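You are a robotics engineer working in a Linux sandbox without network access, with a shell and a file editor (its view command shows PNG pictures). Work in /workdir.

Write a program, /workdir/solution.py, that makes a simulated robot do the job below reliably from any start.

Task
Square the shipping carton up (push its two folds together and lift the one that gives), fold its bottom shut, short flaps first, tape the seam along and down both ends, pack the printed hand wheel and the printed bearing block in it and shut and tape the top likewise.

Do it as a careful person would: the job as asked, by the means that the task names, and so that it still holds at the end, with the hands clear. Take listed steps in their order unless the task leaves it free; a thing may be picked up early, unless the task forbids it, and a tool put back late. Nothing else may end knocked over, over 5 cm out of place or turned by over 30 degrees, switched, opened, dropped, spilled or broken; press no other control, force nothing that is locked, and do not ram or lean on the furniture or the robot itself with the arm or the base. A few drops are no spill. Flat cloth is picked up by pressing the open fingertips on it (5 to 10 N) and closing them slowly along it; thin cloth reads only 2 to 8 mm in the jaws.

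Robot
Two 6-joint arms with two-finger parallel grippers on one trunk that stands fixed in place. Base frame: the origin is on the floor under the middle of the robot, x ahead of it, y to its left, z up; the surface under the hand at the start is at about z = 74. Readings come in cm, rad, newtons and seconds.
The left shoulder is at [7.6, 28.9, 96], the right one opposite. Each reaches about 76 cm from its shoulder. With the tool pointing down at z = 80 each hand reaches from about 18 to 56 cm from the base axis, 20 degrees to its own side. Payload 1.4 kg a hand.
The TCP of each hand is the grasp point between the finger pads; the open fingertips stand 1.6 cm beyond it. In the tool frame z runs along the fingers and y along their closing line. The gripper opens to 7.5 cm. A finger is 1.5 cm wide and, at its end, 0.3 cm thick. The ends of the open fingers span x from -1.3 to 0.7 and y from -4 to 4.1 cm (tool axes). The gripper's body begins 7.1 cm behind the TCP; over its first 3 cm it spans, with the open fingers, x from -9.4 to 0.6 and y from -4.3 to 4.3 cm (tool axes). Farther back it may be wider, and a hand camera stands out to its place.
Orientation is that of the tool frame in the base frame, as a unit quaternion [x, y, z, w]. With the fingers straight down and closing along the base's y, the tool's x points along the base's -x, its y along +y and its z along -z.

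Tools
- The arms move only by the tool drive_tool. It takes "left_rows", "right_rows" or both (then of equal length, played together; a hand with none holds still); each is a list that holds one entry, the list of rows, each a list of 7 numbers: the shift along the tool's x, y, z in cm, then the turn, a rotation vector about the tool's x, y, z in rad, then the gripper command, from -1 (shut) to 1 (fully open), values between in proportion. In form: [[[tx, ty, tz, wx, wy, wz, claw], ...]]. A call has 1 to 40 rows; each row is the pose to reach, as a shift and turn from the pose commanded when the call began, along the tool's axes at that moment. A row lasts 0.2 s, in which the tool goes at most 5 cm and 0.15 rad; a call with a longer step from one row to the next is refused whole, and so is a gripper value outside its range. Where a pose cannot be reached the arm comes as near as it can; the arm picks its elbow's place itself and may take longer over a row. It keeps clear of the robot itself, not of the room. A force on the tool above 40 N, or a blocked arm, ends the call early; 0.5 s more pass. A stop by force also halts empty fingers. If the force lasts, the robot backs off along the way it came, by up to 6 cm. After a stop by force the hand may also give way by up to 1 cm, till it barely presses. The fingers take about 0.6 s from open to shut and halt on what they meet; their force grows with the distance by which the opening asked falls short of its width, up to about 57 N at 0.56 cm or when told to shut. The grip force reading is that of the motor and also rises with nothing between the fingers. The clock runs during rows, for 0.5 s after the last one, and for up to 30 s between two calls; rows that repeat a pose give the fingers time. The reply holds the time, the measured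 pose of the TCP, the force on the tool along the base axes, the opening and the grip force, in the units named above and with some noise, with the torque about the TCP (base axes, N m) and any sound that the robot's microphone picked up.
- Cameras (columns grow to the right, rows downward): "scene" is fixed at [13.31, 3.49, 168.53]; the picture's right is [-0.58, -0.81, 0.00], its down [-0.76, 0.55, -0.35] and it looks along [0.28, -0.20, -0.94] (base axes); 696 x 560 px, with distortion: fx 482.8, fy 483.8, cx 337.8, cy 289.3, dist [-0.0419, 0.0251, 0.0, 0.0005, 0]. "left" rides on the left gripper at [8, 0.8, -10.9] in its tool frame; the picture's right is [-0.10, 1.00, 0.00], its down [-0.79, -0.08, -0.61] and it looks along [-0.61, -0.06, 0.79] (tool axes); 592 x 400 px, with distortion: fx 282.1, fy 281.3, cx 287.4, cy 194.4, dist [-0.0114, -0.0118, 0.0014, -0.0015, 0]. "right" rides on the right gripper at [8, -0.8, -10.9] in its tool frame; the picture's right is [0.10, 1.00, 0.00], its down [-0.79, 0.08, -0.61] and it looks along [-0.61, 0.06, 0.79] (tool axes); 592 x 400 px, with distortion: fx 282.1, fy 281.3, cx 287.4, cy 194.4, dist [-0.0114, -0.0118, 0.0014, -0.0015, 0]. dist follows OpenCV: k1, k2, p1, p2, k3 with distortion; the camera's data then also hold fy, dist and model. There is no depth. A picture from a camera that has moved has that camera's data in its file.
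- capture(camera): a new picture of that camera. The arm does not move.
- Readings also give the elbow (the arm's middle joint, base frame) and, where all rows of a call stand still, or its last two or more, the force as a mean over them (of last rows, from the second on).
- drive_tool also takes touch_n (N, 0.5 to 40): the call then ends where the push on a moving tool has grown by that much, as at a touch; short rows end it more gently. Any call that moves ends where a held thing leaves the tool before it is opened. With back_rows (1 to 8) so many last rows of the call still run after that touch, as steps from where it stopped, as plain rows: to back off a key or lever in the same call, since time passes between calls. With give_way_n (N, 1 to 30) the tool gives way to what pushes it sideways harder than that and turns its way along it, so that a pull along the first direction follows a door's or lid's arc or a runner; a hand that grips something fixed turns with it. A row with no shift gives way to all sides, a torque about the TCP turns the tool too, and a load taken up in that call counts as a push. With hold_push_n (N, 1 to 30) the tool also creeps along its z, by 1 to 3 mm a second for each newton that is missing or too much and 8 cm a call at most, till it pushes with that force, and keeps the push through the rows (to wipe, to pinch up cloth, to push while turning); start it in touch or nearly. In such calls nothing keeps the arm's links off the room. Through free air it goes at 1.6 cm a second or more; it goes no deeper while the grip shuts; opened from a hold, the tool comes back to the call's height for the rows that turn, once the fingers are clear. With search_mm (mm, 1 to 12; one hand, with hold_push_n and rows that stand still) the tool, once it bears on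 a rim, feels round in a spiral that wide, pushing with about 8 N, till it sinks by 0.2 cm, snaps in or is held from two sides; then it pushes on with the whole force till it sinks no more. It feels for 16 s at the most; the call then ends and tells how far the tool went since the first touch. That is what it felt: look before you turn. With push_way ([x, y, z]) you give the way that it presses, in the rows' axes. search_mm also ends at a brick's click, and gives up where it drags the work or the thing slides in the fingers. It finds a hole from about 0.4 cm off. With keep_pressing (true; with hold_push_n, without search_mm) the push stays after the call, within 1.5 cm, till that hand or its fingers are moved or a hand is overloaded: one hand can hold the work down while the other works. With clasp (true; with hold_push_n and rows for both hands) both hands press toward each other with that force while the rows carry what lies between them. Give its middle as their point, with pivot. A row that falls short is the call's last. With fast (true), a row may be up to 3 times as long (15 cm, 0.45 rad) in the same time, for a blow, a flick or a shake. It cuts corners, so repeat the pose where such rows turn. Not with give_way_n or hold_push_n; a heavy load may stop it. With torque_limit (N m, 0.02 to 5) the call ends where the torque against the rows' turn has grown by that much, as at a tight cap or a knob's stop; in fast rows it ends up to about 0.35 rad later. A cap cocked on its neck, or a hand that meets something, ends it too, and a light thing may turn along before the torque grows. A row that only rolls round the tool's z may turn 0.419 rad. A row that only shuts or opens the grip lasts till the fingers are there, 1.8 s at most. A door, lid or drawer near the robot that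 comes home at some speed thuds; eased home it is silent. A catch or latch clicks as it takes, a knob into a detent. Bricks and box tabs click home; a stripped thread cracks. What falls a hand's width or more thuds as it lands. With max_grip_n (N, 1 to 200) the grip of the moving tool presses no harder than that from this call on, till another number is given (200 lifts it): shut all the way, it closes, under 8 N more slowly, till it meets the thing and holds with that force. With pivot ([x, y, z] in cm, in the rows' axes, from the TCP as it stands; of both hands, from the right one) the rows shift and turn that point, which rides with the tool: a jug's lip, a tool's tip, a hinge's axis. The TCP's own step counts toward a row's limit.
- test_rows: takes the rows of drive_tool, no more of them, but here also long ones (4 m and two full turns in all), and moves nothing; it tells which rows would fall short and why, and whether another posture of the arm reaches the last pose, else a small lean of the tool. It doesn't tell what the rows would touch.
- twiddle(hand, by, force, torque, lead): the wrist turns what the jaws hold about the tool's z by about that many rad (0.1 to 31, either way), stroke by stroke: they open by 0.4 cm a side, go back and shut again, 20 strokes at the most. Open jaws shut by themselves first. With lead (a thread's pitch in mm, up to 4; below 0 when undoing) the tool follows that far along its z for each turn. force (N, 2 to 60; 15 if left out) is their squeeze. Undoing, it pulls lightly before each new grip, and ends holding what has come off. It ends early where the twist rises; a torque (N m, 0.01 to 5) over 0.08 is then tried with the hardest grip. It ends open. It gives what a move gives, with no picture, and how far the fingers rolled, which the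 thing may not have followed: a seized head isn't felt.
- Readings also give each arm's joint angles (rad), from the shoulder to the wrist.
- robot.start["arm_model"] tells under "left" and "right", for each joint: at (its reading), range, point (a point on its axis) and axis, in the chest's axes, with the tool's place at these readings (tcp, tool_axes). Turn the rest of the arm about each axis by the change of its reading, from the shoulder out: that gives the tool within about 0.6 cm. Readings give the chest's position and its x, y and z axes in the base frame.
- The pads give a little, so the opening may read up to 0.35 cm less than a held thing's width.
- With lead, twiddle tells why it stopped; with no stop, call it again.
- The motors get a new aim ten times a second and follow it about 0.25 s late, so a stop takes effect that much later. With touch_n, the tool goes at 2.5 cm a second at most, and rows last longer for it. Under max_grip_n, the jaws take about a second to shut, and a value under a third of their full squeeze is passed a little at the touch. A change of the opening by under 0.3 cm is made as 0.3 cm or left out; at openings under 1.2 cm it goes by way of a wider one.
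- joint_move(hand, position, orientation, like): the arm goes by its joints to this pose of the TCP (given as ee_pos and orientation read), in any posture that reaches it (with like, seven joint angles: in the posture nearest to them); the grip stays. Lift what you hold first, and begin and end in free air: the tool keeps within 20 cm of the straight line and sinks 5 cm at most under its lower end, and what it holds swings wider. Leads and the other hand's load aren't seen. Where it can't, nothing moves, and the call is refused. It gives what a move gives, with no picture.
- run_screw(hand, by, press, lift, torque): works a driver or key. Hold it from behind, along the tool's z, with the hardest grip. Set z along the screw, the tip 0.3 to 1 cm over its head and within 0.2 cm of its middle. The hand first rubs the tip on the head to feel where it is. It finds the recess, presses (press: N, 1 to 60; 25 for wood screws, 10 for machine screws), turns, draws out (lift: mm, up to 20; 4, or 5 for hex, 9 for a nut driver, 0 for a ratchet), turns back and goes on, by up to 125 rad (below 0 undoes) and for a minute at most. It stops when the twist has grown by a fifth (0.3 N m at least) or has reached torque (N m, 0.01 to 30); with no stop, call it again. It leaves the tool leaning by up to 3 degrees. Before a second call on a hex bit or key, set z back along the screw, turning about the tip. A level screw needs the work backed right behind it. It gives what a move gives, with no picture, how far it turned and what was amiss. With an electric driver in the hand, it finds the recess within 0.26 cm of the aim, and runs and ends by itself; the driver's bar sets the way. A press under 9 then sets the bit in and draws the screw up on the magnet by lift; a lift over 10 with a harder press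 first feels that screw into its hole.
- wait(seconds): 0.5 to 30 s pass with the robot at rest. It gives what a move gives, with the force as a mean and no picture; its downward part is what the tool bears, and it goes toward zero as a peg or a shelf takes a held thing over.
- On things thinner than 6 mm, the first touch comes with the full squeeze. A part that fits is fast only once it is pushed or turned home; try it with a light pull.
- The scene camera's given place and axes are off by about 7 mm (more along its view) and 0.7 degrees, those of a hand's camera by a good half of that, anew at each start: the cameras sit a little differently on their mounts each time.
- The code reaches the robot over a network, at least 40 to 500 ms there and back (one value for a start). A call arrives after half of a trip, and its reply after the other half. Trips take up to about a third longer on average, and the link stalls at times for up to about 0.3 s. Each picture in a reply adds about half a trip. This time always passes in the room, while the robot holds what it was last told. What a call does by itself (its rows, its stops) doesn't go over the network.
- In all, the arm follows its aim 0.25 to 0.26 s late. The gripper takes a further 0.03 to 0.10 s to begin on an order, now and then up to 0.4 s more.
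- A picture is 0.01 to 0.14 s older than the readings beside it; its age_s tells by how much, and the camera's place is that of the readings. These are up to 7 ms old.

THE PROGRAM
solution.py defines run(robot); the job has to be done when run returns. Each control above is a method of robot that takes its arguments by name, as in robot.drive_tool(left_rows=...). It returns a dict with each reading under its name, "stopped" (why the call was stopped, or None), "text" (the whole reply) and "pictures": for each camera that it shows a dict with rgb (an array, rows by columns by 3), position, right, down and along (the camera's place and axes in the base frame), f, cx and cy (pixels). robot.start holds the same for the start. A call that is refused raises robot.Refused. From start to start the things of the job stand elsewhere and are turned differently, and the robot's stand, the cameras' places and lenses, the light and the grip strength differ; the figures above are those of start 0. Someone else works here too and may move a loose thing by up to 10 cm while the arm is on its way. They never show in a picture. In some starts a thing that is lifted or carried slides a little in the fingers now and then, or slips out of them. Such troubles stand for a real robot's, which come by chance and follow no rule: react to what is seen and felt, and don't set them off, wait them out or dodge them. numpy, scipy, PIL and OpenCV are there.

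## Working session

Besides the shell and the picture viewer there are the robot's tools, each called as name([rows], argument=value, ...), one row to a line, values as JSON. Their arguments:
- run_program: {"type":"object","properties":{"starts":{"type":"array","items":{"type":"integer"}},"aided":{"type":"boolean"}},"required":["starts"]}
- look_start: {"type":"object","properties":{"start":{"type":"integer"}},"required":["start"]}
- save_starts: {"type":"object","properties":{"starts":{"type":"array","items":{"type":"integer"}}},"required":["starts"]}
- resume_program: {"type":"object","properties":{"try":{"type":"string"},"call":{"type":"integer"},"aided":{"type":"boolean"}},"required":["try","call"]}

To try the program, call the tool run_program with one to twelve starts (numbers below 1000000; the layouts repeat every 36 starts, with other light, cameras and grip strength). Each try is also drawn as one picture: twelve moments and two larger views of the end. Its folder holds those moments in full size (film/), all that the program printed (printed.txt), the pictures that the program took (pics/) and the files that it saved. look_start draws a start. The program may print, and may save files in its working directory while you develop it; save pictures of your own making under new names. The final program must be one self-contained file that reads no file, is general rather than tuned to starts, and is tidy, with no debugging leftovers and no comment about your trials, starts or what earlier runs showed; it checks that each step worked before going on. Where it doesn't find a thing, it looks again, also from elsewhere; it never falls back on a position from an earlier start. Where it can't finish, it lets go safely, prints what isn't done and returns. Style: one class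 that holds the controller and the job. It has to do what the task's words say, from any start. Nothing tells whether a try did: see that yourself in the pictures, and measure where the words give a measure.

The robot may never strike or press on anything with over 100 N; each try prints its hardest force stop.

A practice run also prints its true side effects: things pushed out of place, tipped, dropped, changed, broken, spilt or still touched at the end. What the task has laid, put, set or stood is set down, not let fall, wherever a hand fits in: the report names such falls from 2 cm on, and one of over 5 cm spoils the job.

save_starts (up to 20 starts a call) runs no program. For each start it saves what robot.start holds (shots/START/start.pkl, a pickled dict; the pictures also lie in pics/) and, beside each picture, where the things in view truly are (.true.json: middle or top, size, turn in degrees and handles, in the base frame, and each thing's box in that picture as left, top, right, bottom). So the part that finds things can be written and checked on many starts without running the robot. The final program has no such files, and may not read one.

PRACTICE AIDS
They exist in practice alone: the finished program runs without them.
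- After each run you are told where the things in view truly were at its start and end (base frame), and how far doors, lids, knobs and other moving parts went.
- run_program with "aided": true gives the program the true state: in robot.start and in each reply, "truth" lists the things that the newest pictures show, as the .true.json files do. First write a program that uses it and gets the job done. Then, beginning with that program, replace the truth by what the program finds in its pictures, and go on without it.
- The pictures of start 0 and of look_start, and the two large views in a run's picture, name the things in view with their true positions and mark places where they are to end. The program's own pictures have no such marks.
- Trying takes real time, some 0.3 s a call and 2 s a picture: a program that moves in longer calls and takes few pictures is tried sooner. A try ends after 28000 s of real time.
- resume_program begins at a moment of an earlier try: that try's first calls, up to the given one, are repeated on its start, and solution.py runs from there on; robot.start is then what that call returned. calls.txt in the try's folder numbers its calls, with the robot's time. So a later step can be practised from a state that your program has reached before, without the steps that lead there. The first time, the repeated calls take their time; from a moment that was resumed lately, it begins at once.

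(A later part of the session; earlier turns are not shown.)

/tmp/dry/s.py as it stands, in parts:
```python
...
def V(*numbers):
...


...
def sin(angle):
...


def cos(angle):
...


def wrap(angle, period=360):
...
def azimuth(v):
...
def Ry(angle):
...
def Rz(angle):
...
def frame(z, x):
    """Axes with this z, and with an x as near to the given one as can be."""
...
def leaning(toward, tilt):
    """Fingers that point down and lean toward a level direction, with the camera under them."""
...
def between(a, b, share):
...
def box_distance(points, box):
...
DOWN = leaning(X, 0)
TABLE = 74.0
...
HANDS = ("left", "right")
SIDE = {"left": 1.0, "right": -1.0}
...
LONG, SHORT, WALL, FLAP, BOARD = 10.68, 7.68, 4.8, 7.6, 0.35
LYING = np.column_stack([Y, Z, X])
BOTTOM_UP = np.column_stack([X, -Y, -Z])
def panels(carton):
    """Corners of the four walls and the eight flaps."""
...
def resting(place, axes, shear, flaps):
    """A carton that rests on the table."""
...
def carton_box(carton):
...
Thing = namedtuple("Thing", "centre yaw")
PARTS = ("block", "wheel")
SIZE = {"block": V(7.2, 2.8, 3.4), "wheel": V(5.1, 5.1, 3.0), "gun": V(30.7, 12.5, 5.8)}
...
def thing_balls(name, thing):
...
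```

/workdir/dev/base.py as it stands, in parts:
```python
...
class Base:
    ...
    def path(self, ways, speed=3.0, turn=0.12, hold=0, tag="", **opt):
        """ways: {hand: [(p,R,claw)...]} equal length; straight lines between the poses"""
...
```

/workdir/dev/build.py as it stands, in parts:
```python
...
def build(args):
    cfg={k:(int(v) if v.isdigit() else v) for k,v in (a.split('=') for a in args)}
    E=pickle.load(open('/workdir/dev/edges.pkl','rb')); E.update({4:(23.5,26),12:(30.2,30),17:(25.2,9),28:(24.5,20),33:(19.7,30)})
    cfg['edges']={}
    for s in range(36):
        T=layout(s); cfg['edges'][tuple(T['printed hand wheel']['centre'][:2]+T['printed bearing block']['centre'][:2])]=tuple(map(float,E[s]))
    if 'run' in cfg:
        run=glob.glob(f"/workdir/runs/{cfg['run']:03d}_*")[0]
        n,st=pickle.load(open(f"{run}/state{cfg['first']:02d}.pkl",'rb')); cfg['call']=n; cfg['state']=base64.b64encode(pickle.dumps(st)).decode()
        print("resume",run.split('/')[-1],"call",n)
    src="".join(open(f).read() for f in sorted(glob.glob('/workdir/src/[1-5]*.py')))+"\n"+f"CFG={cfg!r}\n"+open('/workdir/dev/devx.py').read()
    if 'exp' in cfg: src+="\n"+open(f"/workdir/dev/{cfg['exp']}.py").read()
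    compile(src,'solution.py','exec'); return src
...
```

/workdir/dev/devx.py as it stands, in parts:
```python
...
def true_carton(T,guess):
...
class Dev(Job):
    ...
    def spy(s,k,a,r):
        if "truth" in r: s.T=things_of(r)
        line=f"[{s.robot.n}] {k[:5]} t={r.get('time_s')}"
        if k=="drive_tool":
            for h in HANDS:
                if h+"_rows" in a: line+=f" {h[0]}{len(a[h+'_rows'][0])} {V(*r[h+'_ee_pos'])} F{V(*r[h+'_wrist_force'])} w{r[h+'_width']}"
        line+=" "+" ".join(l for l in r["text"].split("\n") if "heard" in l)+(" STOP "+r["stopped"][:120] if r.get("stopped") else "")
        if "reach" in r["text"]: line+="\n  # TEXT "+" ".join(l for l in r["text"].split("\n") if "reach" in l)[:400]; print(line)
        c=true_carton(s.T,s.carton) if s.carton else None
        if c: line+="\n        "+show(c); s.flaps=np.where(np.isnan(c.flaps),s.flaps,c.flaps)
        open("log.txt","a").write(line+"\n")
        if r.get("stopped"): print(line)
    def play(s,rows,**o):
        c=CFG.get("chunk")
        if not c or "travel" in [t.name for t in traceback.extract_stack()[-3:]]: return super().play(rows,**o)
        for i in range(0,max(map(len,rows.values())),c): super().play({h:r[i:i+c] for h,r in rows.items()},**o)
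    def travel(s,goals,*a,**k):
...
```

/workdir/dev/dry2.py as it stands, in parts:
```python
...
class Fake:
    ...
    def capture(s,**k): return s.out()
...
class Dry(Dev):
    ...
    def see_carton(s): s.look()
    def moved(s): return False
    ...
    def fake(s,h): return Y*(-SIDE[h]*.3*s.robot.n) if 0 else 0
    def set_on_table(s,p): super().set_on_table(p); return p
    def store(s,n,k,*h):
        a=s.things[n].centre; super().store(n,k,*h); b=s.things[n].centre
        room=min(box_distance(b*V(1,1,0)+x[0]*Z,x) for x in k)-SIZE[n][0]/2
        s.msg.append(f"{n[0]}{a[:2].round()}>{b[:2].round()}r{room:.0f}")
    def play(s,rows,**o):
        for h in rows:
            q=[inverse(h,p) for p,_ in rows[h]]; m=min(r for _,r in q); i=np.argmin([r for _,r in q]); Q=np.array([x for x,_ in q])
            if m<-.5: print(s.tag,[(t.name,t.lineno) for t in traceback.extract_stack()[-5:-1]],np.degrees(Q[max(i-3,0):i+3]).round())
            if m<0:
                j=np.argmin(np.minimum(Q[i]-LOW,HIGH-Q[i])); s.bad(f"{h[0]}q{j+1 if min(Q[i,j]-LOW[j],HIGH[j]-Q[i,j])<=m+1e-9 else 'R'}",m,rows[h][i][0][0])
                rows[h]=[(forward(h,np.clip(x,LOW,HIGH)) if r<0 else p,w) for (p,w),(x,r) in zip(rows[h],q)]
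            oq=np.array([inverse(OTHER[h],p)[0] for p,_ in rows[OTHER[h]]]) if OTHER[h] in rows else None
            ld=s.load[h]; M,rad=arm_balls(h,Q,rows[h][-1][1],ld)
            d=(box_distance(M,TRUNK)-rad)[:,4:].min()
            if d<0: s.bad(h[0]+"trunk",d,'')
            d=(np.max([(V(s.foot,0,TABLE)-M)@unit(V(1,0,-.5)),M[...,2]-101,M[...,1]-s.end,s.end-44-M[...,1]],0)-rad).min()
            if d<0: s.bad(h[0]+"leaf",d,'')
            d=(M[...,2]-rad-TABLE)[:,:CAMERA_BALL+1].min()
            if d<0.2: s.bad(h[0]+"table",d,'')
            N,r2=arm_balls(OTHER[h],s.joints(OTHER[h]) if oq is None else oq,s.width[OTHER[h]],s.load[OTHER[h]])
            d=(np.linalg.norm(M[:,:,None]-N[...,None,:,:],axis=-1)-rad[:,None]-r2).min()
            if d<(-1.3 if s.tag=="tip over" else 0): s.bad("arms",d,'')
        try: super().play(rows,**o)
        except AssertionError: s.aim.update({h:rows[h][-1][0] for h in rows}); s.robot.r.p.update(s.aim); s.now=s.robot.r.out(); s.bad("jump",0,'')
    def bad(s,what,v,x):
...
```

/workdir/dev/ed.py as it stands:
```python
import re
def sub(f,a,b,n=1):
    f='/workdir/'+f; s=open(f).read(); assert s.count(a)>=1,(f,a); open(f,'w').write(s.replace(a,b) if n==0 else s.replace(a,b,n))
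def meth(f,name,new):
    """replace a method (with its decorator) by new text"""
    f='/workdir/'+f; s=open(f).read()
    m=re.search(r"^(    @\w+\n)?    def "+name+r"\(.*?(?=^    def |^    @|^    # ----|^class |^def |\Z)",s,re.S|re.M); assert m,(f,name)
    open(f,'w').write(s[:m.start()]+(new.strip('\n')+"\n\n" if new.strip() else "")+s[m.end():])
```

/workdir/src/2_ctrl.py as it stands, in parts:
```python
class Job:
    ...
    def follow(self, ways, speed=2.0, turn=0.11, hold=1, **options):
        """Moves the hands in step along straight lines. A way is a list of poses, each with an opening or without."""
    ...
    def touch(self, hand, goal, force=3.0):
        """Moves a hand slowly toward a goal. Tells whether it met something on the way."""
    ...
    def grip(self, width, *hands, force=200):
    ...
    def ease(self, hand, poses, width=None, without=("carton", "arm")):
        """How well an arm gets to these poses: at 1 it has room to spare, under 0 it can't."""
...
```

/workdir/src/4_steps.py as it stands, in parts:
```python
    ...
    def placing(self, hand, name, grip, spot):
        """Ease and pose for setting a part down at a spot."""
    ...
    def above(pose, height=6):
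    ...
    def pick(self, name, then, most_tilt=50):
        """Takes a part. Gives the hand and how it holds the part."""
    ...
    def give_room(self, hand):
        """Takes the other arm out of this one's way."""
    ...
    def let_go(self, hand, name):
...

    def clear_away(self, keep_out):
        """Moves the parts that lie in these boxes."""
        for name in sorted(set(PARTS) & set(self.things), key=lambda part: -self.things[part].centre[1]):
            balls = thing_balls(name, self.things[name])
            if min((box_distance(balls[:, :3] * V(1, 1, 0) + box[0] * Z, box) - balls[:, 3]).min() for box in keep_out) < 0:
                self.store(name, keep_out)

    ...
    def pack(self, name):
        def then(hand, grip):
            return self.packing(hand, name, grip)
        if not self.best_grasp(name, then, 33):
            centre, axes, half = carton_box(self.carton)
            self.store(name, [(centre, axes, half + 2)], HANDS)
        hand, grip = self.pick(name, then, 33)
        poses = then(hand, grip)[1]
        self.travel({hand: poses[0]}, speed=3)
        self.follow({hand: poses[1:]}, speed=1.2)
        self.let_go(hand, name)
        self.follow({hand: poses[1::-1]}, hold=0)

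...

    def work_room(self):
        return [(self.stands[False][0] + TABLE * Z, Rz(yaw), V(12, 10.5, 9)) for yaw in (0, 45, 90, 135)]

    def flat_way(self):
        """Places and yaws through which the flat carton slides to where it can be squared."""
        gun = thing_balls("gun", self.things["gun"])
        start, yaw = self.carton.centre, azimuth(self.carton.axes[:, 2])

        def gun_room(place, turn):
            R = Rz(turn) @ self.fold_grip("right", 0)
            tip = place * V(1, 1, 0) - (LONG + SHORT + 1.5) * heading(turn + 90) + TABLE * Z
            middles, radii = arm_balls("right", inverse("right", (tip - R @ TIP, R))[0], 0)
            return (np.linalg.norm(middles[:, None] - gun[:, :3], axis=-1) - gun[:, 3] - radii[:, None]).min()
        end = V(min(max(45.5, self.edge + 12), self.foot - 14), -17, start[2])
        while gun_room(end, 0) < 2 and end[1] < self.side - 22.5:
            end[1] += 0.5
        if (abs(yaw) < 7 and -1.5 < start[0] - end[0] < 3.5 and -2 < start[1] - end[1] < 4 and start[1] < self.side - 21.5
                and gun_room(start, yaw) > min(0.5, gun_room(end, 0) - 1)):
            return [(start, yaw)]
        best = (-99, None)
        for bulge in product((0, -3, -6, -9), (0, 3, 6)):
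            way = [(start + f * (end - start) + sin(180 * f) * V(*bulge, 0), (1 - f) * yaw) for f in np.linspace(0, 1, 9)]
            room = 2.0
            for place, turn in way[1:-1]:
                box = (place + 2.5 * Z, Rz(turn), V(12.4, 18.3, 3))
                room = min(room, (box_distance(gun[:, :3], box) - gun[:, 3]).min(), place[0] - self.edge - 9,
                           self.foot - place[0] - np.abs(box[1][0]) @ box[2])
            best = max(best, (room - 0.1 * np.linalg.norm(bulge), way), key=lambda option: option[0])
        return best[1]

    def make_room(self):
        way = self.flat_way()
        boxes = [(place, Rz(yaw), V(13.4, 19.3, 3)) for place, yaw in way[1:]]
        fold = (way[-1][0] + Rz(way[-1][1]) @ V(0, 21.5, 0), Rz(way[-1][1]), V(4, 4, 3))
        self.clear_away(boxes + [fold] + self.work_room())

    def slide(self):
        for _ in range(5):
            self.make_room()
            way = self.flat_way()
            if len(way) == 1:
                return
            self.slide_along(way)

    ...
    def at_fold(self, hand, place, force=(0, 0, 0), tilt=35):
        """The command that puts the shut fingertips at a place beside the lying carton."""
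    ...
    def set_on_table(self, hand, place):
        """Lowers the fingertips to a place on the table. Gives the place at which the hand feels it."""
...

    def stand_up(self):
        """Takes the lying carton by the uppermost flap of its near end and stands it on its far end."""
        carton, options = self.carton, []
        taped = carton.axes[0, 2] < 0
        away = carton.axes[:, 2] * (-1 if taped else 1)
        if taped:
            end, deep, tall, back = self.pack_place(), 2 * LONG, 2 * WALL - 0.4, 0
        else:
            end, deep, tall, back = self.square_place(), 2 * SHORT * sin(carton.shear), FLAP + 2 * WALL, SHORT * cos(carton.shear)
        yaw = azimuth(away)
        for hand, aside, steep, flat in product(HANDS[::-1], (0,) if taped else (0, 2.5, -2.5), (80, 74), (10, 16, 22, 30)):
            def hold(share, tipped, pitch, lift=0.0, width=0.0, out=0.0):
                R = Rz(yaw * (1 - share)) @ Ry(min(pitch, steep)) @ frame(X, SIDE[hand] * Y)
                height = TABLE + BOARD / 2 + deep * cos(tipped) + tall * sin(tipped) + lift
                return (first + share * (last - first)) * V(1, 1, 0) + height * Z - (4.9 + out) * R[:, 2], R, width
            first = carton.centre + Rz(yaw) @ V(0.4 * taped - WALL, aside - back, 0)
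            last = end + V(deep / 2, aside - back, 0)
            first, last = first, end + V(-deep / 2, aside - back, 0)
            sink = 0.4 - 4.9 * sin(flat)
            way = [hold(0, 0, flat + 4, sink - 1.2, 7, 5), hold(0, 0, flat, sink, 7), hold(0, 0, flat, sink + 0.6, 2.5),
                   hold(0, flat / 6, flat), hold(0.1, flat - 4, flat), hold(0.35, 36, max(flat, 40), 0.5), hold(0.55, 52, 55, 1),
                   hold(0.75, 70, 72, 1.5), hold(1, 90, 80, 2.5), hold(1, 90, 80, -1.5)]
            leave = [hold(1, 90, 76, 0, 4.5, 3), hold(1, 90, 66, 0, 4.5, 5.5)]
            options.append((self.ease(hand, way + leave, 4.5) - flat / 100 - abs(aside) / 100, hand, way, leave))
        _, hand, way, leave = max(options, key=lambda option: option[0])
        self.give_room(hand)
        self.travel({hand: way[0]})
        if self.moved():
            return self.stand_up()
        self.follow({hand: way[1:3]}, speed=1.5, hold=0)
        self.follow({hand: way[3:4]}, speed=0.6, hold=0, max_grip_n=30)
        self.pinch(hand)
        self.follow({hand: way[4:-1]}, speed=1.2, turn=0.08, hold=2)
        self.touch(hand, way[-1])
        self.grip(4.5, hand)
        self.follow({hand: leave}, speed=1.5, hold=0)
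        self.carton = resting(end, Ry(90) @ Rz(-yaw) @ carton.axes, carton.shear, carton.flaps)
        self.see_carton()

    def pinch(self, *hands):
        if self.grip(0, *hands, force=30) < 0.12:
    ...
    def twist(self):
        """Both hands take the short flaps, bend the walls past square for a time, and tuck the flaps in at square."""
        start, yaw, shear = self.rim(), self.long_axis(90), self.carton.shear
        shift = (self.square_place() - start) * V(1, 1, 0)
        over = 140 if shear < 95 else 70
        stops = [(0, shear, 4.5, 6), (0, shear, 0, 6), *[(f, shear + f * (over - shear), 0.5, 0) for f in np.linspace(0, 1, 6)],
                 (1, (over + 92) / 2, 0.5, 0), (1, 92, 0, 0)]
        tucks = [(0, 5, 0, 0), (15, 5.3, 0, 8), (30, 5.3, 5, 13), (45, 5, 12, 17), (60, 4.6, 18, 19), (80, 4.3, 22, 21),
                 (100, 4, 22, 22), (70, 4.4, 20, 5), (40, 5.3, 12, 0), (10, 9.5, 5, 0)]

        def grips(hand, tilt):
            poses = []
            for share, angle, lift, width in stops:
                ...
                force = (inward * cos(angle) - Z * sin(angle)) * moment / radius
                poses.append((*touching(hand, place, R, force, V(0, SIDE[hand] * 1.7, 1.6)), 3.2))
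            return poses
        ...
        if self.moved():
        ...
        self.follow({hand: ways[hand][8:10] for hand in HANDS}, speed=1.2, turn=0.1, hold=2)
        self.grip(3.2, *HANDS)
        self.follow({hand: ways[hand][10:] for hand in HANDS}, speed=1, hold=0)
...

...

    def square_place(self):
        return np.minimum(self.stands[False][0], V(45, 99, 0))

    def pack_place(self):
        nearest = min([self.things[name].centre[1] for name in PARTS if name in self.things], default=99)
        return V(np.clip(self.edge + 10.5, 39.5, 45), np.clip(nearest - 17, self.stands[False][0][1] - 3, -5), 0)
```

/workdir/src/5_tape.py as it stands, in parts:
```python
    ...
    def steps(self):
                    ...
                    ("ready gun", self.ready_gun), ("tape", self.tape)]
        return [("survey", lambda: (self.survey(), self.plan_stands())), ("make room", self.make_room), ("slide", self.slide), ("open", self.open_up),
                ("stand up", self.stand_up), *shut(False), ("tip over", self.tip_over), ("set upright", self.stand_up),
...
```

```bash
cd /workdir && python3 - <<'E'
import sys; sys.path.insert(0,'dev')
from ed import *
F='src/4_steps.py'
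meth(F,'stand_up','''
    def stand_up(self):
        """Takes the lying carton by the uppermost flap of its near end and stands it on its far end."""
        carton, options = self.carton, []
        taped = carton.axes[0, 2] < 0
        away = carton.axes[:, 2] * (-1 if taped else 1)
        if taped:
            end, deep, tall, back = self.pack_place(), 2 * LONG, 2 * WALL - 0.4, 0
        else:
            end, deep, tall, back = self.square_place(), 2 * SHORT * sin(carton.shear), FLAP + 2 * WALL, SHORT * cos(carton.shear)
        yaw = azimuth(away)
        for hand, aside, steep, flat in product(HANDS[::-1], (0,) if taped else (0, 2.5, -2.5), (80, 74), (10, 16, 22, 30)):
            def hold(share, tipped, pitch, lift=0.0, width=0.0, out=0.0):
                R = Rz(yaw * (1 - share)) @ Ry(min(pitch, steep)) @ frame(X, SIDE[hand] * Y)
                swing = deep * sin(min(tipped, flat - 10)) * away
                hinge = ((1 - share) * (first + swing) + share * last) * V(1, 1, 0)
                height = TABLE + BOARD / 2 + deep * cos(tipped) + tall * sin(tipped) + lift
                return hinge + height * Z - (4.9 + out) * R[:, 2], R, width
            first = carton.centre + Rz(yaw) @ V(0.4 * taped - WALL, aside - back, 0)
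            last = end + V(deep / 2, aside - back, 0)
            sink = 0.4 - 4.9 * sin(flat)
            way = [hold(0, 0, flat + 4, sink - 1.2, 7, 5), hold(0, 0, flat, sink, 7), hold(0, 0, flat, sink, 2.5),
                   hold(0, flat - 10, flat), hold(0.1, flat - 2, flat), hold(0.35, 36, 40, 0.5), hold(0.55, 52, 55, 1),
                   hold(0.75, 70, 72, 1.5), hold(1, 90, 80, 2.5), hold(1, 90, 80, -1.5)]
            leave = [hold(1, 90, 76, 0, 4.5, 3), hold(1, 90, 66, 0, 4.5, 5.5)]
            options.append((self.ease(hand, way + leave, 4.5) - flat / 100 - abs(aside) / 100, hand, way, leave))
        _, hand, way, leave = max(options, key=lambda option: option[0])
        self.give_room(hand)
        self.travel({hand: way[0]})
        if self.moved():
            return self.stand_up()
        self.follow({hand: way[1:3]}, speed=1.5, hold=0)
        self.follow({hand: way[3:4]}, speed=1, hold=0, max_grip_n=30)
        self.pinch(hand)
        self.follow({hand: way[4:-1]}, speed=1.2, turn=0.08, hold=2)
        self.touch(hand, way[-1])
        self.grip(4.5, hand)
        self.follow({hand: leave}, speed=1.5, hold=0)
        self.carton = resting(end, Ry(90) @ Rz(-yaw) @ carton.axes, carton.shear, carton.flaps)
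        self.see_carton()
''')
sub(F,'''        tucks = [(0, 5, 0, 0), (15, 5.3, 0, 8), (30, 5.3, 5, 13), (45, 5, 12, 17), (60, 4.6, 18, 19), (80, 4.3, 22, 21),
                 (100, 4, 22, 22), (70, 4.4, 20, 5), (40, 5.3, 12, 0), (10, 9.5, 5, 0)]''','''        tucks = [(0, 5.7, 0, 0), (15, 5.7, 0, 8), (30, 5.7, 6, 13), (45, 5.6, 14, 17), (60, 5.5, 20, 19), (80, 5.3, 24, 21),
                 (100, 5.1, 25, 22), (70, 5.3, 20, 5), (40, 5.7, 12, 0), (10, 9.5, 5, 0)]''')
sub(F,"V(0, SIDE[hand] * 1.7, 1.6)), 3.2))","V(0, SIDE[hand] * 1.9, 1.6)), 3.8))")
sub(F,"self.grip(3.2, *HANDS)","self.grip(3.8, *HANDS)")
sub('src/5_tape.py','("make room", self.make_room), ("slide", self.slide)','("make room", lambda: None), ("slide", self.slide)')
sub('dev/dry2.py',"def set_on_table(s,p): super().set_on_table(p); return p","def set_on_table(s,h,p): s.follow({h:[s.at_fold(h,p)]}); return p\n    def touch(s,h,g,force=3): s.follow({h:[between(s.aim[h],g,.6)]}); return True")
# build: start option for resumes
sub('dev/build.py','''glob.glob(f"/workdir/runs/{cfg['run']:03d}_*")[0]''','''glob.glob(f"/workdir/runs/{cfg['run']:03d}_start{cfg.get('start','*')}")[0]''')
sub('dev/devx.py','''        c=true_carton(s.T,s.carton)
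        if c is None: raise''','''        c=true_carton(s.T,s.carton)
        if c is None and s.carton is None:
            s.travel({"right":(V(35,-15,100),DOWN)}); s.capture("scene"); c=true_carton(s.T,s.carton)
        if c is None and s.carton is not None:
            for dz in (0,):
                s.travel({"right":(s.carton.centre*V(1,1,0)+V(-4,-4,104),leaning(X,15))}); s.capture("scene"); c=true_carton(s.T,s.carton)
        if c is None: raise''')
E
python3 dev/dry2.py | cut -c1-200 | sed 's/DONE 22.*real [0-9]*/ok/; s/st [0-9,-]* [0-9,-]*//'
```

```text
0 w[34.  3.]>[34. 10.]r2 b[46.  3.]>[53. 13.]r2  ok 4stand :rtrunk=-0.03 20tape:rleaf=-0.43
1 w[37.  8.]>[35. 10.]r3 b[39.  0.]>[53. 11.]r2  ok 20tape:rleaf=-0.62
2 b[36. 21.]>[33. 28.]r1  ok 20tape:rtrunk=-0.12
3 b[42.  3.]>[57.  6.]r-0 w[31.  0.]>[30.  6.]r-1 w[30.  6.]>[30.  6.]r-1  ok 4stand :rtrunk=-0.03
4 w[36. 18.]>[28. 22.]r2 b[45. 17.]>[27. 12.]r1  ok 4stand :rtrunk=-0.03 20tape:rleaf=-0.39
5 w[30.  2.]>[27.  8.]r2 b[54. -5.]>[57.  8.]r2  ok 4stand :rtrunk=-0.03 20tape:rleaf=-0.43
6 w[46.  1.]>[57.  8.]r2 b[37. -2.]>[36.  8.]r-1 b[36.  8.]>[36.  8.]r-1 w[57.  8.]>[41.  6.]r3  ok 4stand :rtrunk=-0.03
7 w[24. 12.]>[32. 16.]r2 b[48.  9.]>[55. 16.]r2  ok 4stand :rtrunk=-0.03
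8 w[52. 10.]>[34. 11.]r3 b[44.  4.]>[56. 11.]r2  ok 4stand :rtrunk=-0.03
9 b[46. 10.]>[30. 16.]r2 w[36.  9.]>[54. 16.]r2  ok 4stand :rtrunk=-0.03
10 b[43. 11.]>[38. 12.]r1 w[59.  1.]>[52. 12.]r2  ok 4stand :rtrunk=-0.03
11 w[44.  3.]>[60.  6.]r-1 w[60.  6.]>[60.  6.]r-1  FAIL 13 pack block call 182: Trouble('the block is out of reach') @ <lambda>:1252 > pack:604 > store:45 > store:559 > pick:520
12 b[58. 13.]>[55. 22.]r2  ok 4stand :rtrunk=-0.03
13 b[54.  8.]>[35. 17.]r3  ok 4stand :rtrunk=-0.03
14   ok 20tape:rleaf=-0.53
15   ok 4stand :rtrunk=-0.03 20tape:rleaf=-0.04
16 w[58.  4.]>[54.  7.]r0 b[32.  2.]>[28.  7.]r0 b[28.  7.]>[28.  7.]r0  ok 4stand :rtrunk=-0.03
17 w[38.  2.]>[29.  6.]r-0 b[54.  0.]>[57.  6.]r-0 w[29.  6.]>[29.  6.]r-0  ok 4stand :rtrunk=-0.03
18 b[47. 11.]>[54. 15.]r2  ok 4stand :rtrunk=-0.03
19 w[46.  7.]>[28. 10.]r2 b[32. -2.]>[38. 11.]r0  ok 4stand :rtrunk=-0.03
20 b[36.  4.]>[28.  5.]r-1 w[ 49. -10.]>[62.  3.]r0 w[62.  3.]>[42.  4.]r2  ok 4stand :rtrunk=-0.03
21 b[55. 13.]>[28. 20.]r2 w[32.  1.]>[28.  8.]r2  ok 4stand :rtrunk=-0.03 14pack w:rtrunk=-0.10
22 b[64.  9.]>[46.  8.]r2  ok 
23 b[42. 18.]>[36. 19.]r2  ok 4stand :rtrunk=-0.03
24 b[68. -1.]>[39. 10.]r2  ok 
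25 w[38.  5.]>[36. 10.]r2 b[63. -6.]>[56. 11.]r2  ok 4stand :rtrunk=-0.03
26 b[47. -2.]>[29.  6.]r-1 w[34. -6.]>[57.  6.]r1 b[29.  6.]>[29.  6.]r-1  ok 4stand :rtrunk=-0.03
27 b[57. 17.]>[55. 20.]r2 w[33.  9.]>[33. 19.]r2  ok 4stand :rtrunk=-0.03
28 b[41. 10.]>[28. 16.]r2 w[65.  8.]>[41.  6.]r2  ok 4stand :rtrunk=-0.03
29 b[43. 17.]>[55. 21.]r2  ok 4stand :rtrunk=-0.03
30 b[41.  3.]>[35. 11.]r3  ok 4stand :rtrunk=-0.03
31 w[30. 16.]>[29. 18.]r2 b[48.  8.]>[55. 20.]r2  ok 4stand :rtrunk=-0.03 20tape:rleaf=-0.31
32 b[58.  8.]>[31. 14.]r5 w[37.  5.]>[54. 14.]r3  ok 4stand :rtrunk=-0.03
33 w[36. 22.]>[32. 22.]r3  ok 20tape:rleaf=-0.40 20tape:rtrunk=-0.18
34 w[37.  2.]>[57.  8.]r2 b[55. -5.]>[36.  8.]r-1 b[36.  8.]>[36.  8.]r-1 w[57.  8.]>[40.  6.]r3  ok 4stand :rtrunk=-0.03
35 w[50.  3.]>[36.  9.]r2 b[43.  2.]>[56. 10.]r2  ok 4stand :rtrunk=-0.03
```

```bash
cd /workdir && python3 - <<'E'
import sys; sys.path.insert(0,'dev')
from ed import *
F='src/4_steps.py'
meth(F,'store','''
    def free_spot(self, name, outlines, hands):
        """The best place for a part outside these outlines and near to these hands, and how much better it is."""
        spots = np.array([self.things[name].centre] + [
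            (x, y, TABLE + SIZE[name][2] / 2) for x in np.arange(self.edge + 3.5, 62, 1)
            for y in np.arange(self.side - 3.5, -35, -1) if x < self.foot - 4 or y > self.end + 6])
        hulls = [cv2.convexHull(np.float32(outline[..., :2]).reshape(-1, 2)) for outline in outlines + [panels(self.carton)]]
        room = np.array([min(-cv2.pointPolygonTest(hull, tuple(spot[:2]), True) for hull in hulls) for spot in spots])
        room -= SIZE[name][0] / 2
        for ball in np.vstack([thing_balls(other, thing) for other, thing in self.things.items() if other != name]):
            room[1:] = np.minimum(room[1:], np.linalg.norm(spots[1:] - ball[:3], axis=1) - ball[3] - 3.5)
        far = sum(np.maximum(np.hypot(spots[:, 0] - 6, spots[:, 1] - 30 * SIDE[hand]) - 54, 0) for hand in hands)
        brink = np.maximum(5.5 - np.minimum(spots[:, 0] - self.edge, self.side - spots[:, 1]), 0)
        merit = np.minimum(room, 2.5) - 0.25 * (far + np.maximum(29 - spots[:, 0], 0)) - 0.3 * brink
        best = 1 + np.argmax((merit - 0.01 * np.linalg.norm(spots - spots[0], axis=1))[1:])
        return spots[best], merit[best] - merit[0]

    def store(self, name, spot):
        hand, grip = self.pick(name, lambda hand, grip: self.placing(hand, name, grip, spot))
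        load, self.load[hand] = self.load[hand], None
        pose = self.placing(hand, name, grip, spot)[1]
        self.load[hand] = load
        self.travel({hand: self.above(pose)}, speed=3)
        self.follow({hand: [pose]}, speed=1.2)
        self.let_go(hand, name)
        self.things[name] = Thing(spot, azimuth(pose[1] @ grip[1][:, 0]))
        self.follow({hand: [self.above(pose)]}, hold=0)
''')
meth(F,'clear_away','''
    def clear_away(self, outlines):
        """Moves the parts that lie within these outlines or far off."""
        for name in sorted(set(PARTS) & set(self.things), key=lambda part: -self.things[part].centre[0]):
            spot, gain = self.free_spot(name, outlines, ("left",))
            if gain > 1.3:
                self.store(name, spot)
''')
sub(F,'''            centre, axes, half = carton_box(self.carton)
            self.store(name, [(centre, axes, half + 2)], HANDS)''','''            self.store(name, self.free_spot(name, [], HANDS)[0])''')
meth(F,'work_room','''
    def work_room(self):
        """The outlines that the standing carton takes until the parts are packed."""
        (stand, yaw), place = self.stands[False], self.square_place()
        states = [(place, 90, 45), (place, 90, 90), (place, 61, 140), (self.pack_place(), 0, 90)]
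        states += [(place + f * (stand - place), 90 + f * wrap(yaw - 90, 180), 90) for f in (0.25, 0.5, 0.75, 1)]
        return [panels(resting(at, Rz(turn) @ BOTTOM_UP, shear, (0, 0, 0, 0))) for at, turn, shear in states]
''')
meth(F,'make_room','''
    def make_room(self, way):
        outlines = [panels(resting(place, Rz(yaw) @ LYING, 2, (0, 0, 0, 0))) for place, yaw in way]
        place, yaw = way[-1]
        hand = place + np.array(list(product((-2, 3), (18, 23), [0]))) @ Rz(yaw).T
        self.clear_away(outlines + [hand] + self.work_room())
''')
sub(F,'''            self.make_room()
            way = self.flat_way()
''','''            way = self.flat_way()
            self.make_room(way)
''')
sub(F,"self.foot - 14), -17, start[2])","self.foot - 14), min(self.side - 30, -17), start[2])")
meth(F,'square_place','''
    def square_place(self):
        stand = self.stands[False][0]
        return V(min(stand[0], 45), min(stand[1], max(self.side - 24, -13)), 0)
''')
meth(F,'pack_place','''
    def pack_place(self):
        return V(np.clip(self.edge + 10.5, 39.5, 45), min(self.stands[False][0][1], max(self.side - 22, -10), -5), 0)
''')
sub('dev/dry2.py','''    def store(s,n,k,*h):
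        a=s.things[n].centre; super().store(n,k,*h); b=s.things[n].centre
        room=min(box_distance(b*V(1,1,0)+x[0]*Z,x) for x in k)-SIZE[n][0]/2
        s.msg.append(f"{n[0]}{a[:2].round()}>{b[:2].round()}r{room:.0f}")''','''    def free_spot(s,n,k,h):
        r=super().free_spot(n,k,h); s.k_=k+[panels(s.carton)]; return r
    def store(s,n,b):
        a=s.things[n].centre; super().store(n,b)
        room=min(-cv2.pointPolygonTest(cv2.convexHull(np.float32(o[...,:2]).reshape(-1,2)),tuple(b[:2]),True) for o in s.k_)-SIZE[n][0]/2
        s.msg.append(f"{s.k}{n[0]}({a[0]:.0f},{a[1]:.0f})>({b[0]:.0f},{b[1]:.0f})r{room:.0f}")''')
sub('dev/dry2.py','if d<0: s.bad(h[0]+"trunk"','if d<-.3: s.bad(h[0]+"trunk"')
E
python3 dev/dry2.py | cut -c1-200 | sed 's/DONE 22.*real [0-9]*/ok/; s/st [0-9,-]* [0-9,-]*//'
```

```text
0 2b(46,3)>(53,11)r3 2w(34,3)>(30,7)r3  ok 20tape:rleaf=-0.43
1 2b(39,0)>(50,11)r3 2w(37,8)>(32,11)r3  ok 20tape:rleaf=-0.62
2 2b(36,21)>(32,28)r3  ok 14pack w:lleaf=-0.42
3 2b(42,3)>(54,6)r3 2w(31,0)>(30,5)r3  ok 
4 2b(45,17)>(28,22)r3 2w(36,18)>(59,22)r3  ok 14pack w:lleaf=-0.15 20tape:rleaf=-0.39
5 2b(54,-5)>(54,6)r2 2w(30,2)>(29,4)r3  ok 20tape:rleaf=-0.43
6 2w(46,1)>(54,6)r3 2b(37,-2)>(33,8)r1  ok 
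7 2b(48,9)>(54,16)r3 2w(24,12)>(39,16)r3  ok 
8 2w(52,10)>(54,10)r3 2b(44,4)>(34,12)r2  ok 
9 2b(46,10)>(56,16)r3 2w(36,9)>(36,15)r3  ok 
10 2w(59,1)>(56,9)r3  ok 
11 2b(67,3)>(58,7)r3 2w(44,3)>(50,7)r1 13b(58,7)>(42,5)r3  ok 5square:lqR=-0.15
12 2b(58,13)>(58,18)r3  ok 
13 2b(54,8)>(55,16)r3  ok 
14   ok 20tape:rleaf=-0.53
15   ok 20tape:rleaf=-0.04
16 2w(58,4)>(54,7)r1 2b(32,2)>(28,7)r2  ok 
17 2b(54,0)>(54,6)r3 2w(38,2)>(30,4)r3  ok 
18 2b(47,11)>(52,14)r3 2w(36,9)>(32,11)r2  ok 
19 2w(46,7)>(30,9)r3 2b(32,-2)>(56,11)r2  ok 
20 2w(49,-10)>(28,5)r1 2b(36,4)>(62,3)r-0 13b(62,3)>(48,4)r3  ok 
21 2b(55,13)>(28,20)r2 2w(32,1)>(28,6)r2  ok 
22 2b(64,9)>(57,12)r5 13b(57,12)>(46,6)r3  ok 
23 2b(42,18)>(38,19)r3  ok 
24 2b(68,-1)>(60,10)r3 13b(60,10)>(43,9)r3  ok 
25 2b(63,-6)>(56,9)r3 2w(38,5)>(34,10)r3  ok 
26 2b(47,-2)>(54,5)r3 2w(34,-6)>(30,5)r3  ok 
27 2b(57,17)>(57,19)r3 2w(33,9)>(30,17)r3  ok 
28 2w(65,8)>(30,16)r3 2b(41,10)>(58,16)r2  ok 
29 2b(43,17)>(54,21)r3  ok 
30 2b(41,3)>(56,11)r3  ok 
31 2b(48,8)>(56,19)r3  ok 20tape:rleaf=-0.31
32 2b(58,8)>(56,12)r3 2w(37,5)>(31,10)r3  ok 
33 2b(46,24)>(49,24)r3 2w(36,22)>(34,22)r3 13b(49,24)>(39,12)r14  ok 20tape:rleaf=-0.40
34 2b(55,-5)>(54,6)r2 2w(37,2)>(33,8)r2  ok 5square:lqR=-0.01
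35 2w(50,3)>(54,7)r3 2b(43,2)>(34,10)r2  ok 
```

```bash
cd /workdir && python3 - <<'E'
import sys; sys.path.insert(0,'dev')
from ed import *
meth('src/4_steps.py','square_place','''
    def square_place(self):
        x, y, _ = np.minimum(self.stands[False][0], 45)
        return V(x, min(y, max(self.side - 24, x - 55)), 0)
''')
E
python3 dev/build.py
```

```text
(no output)
```

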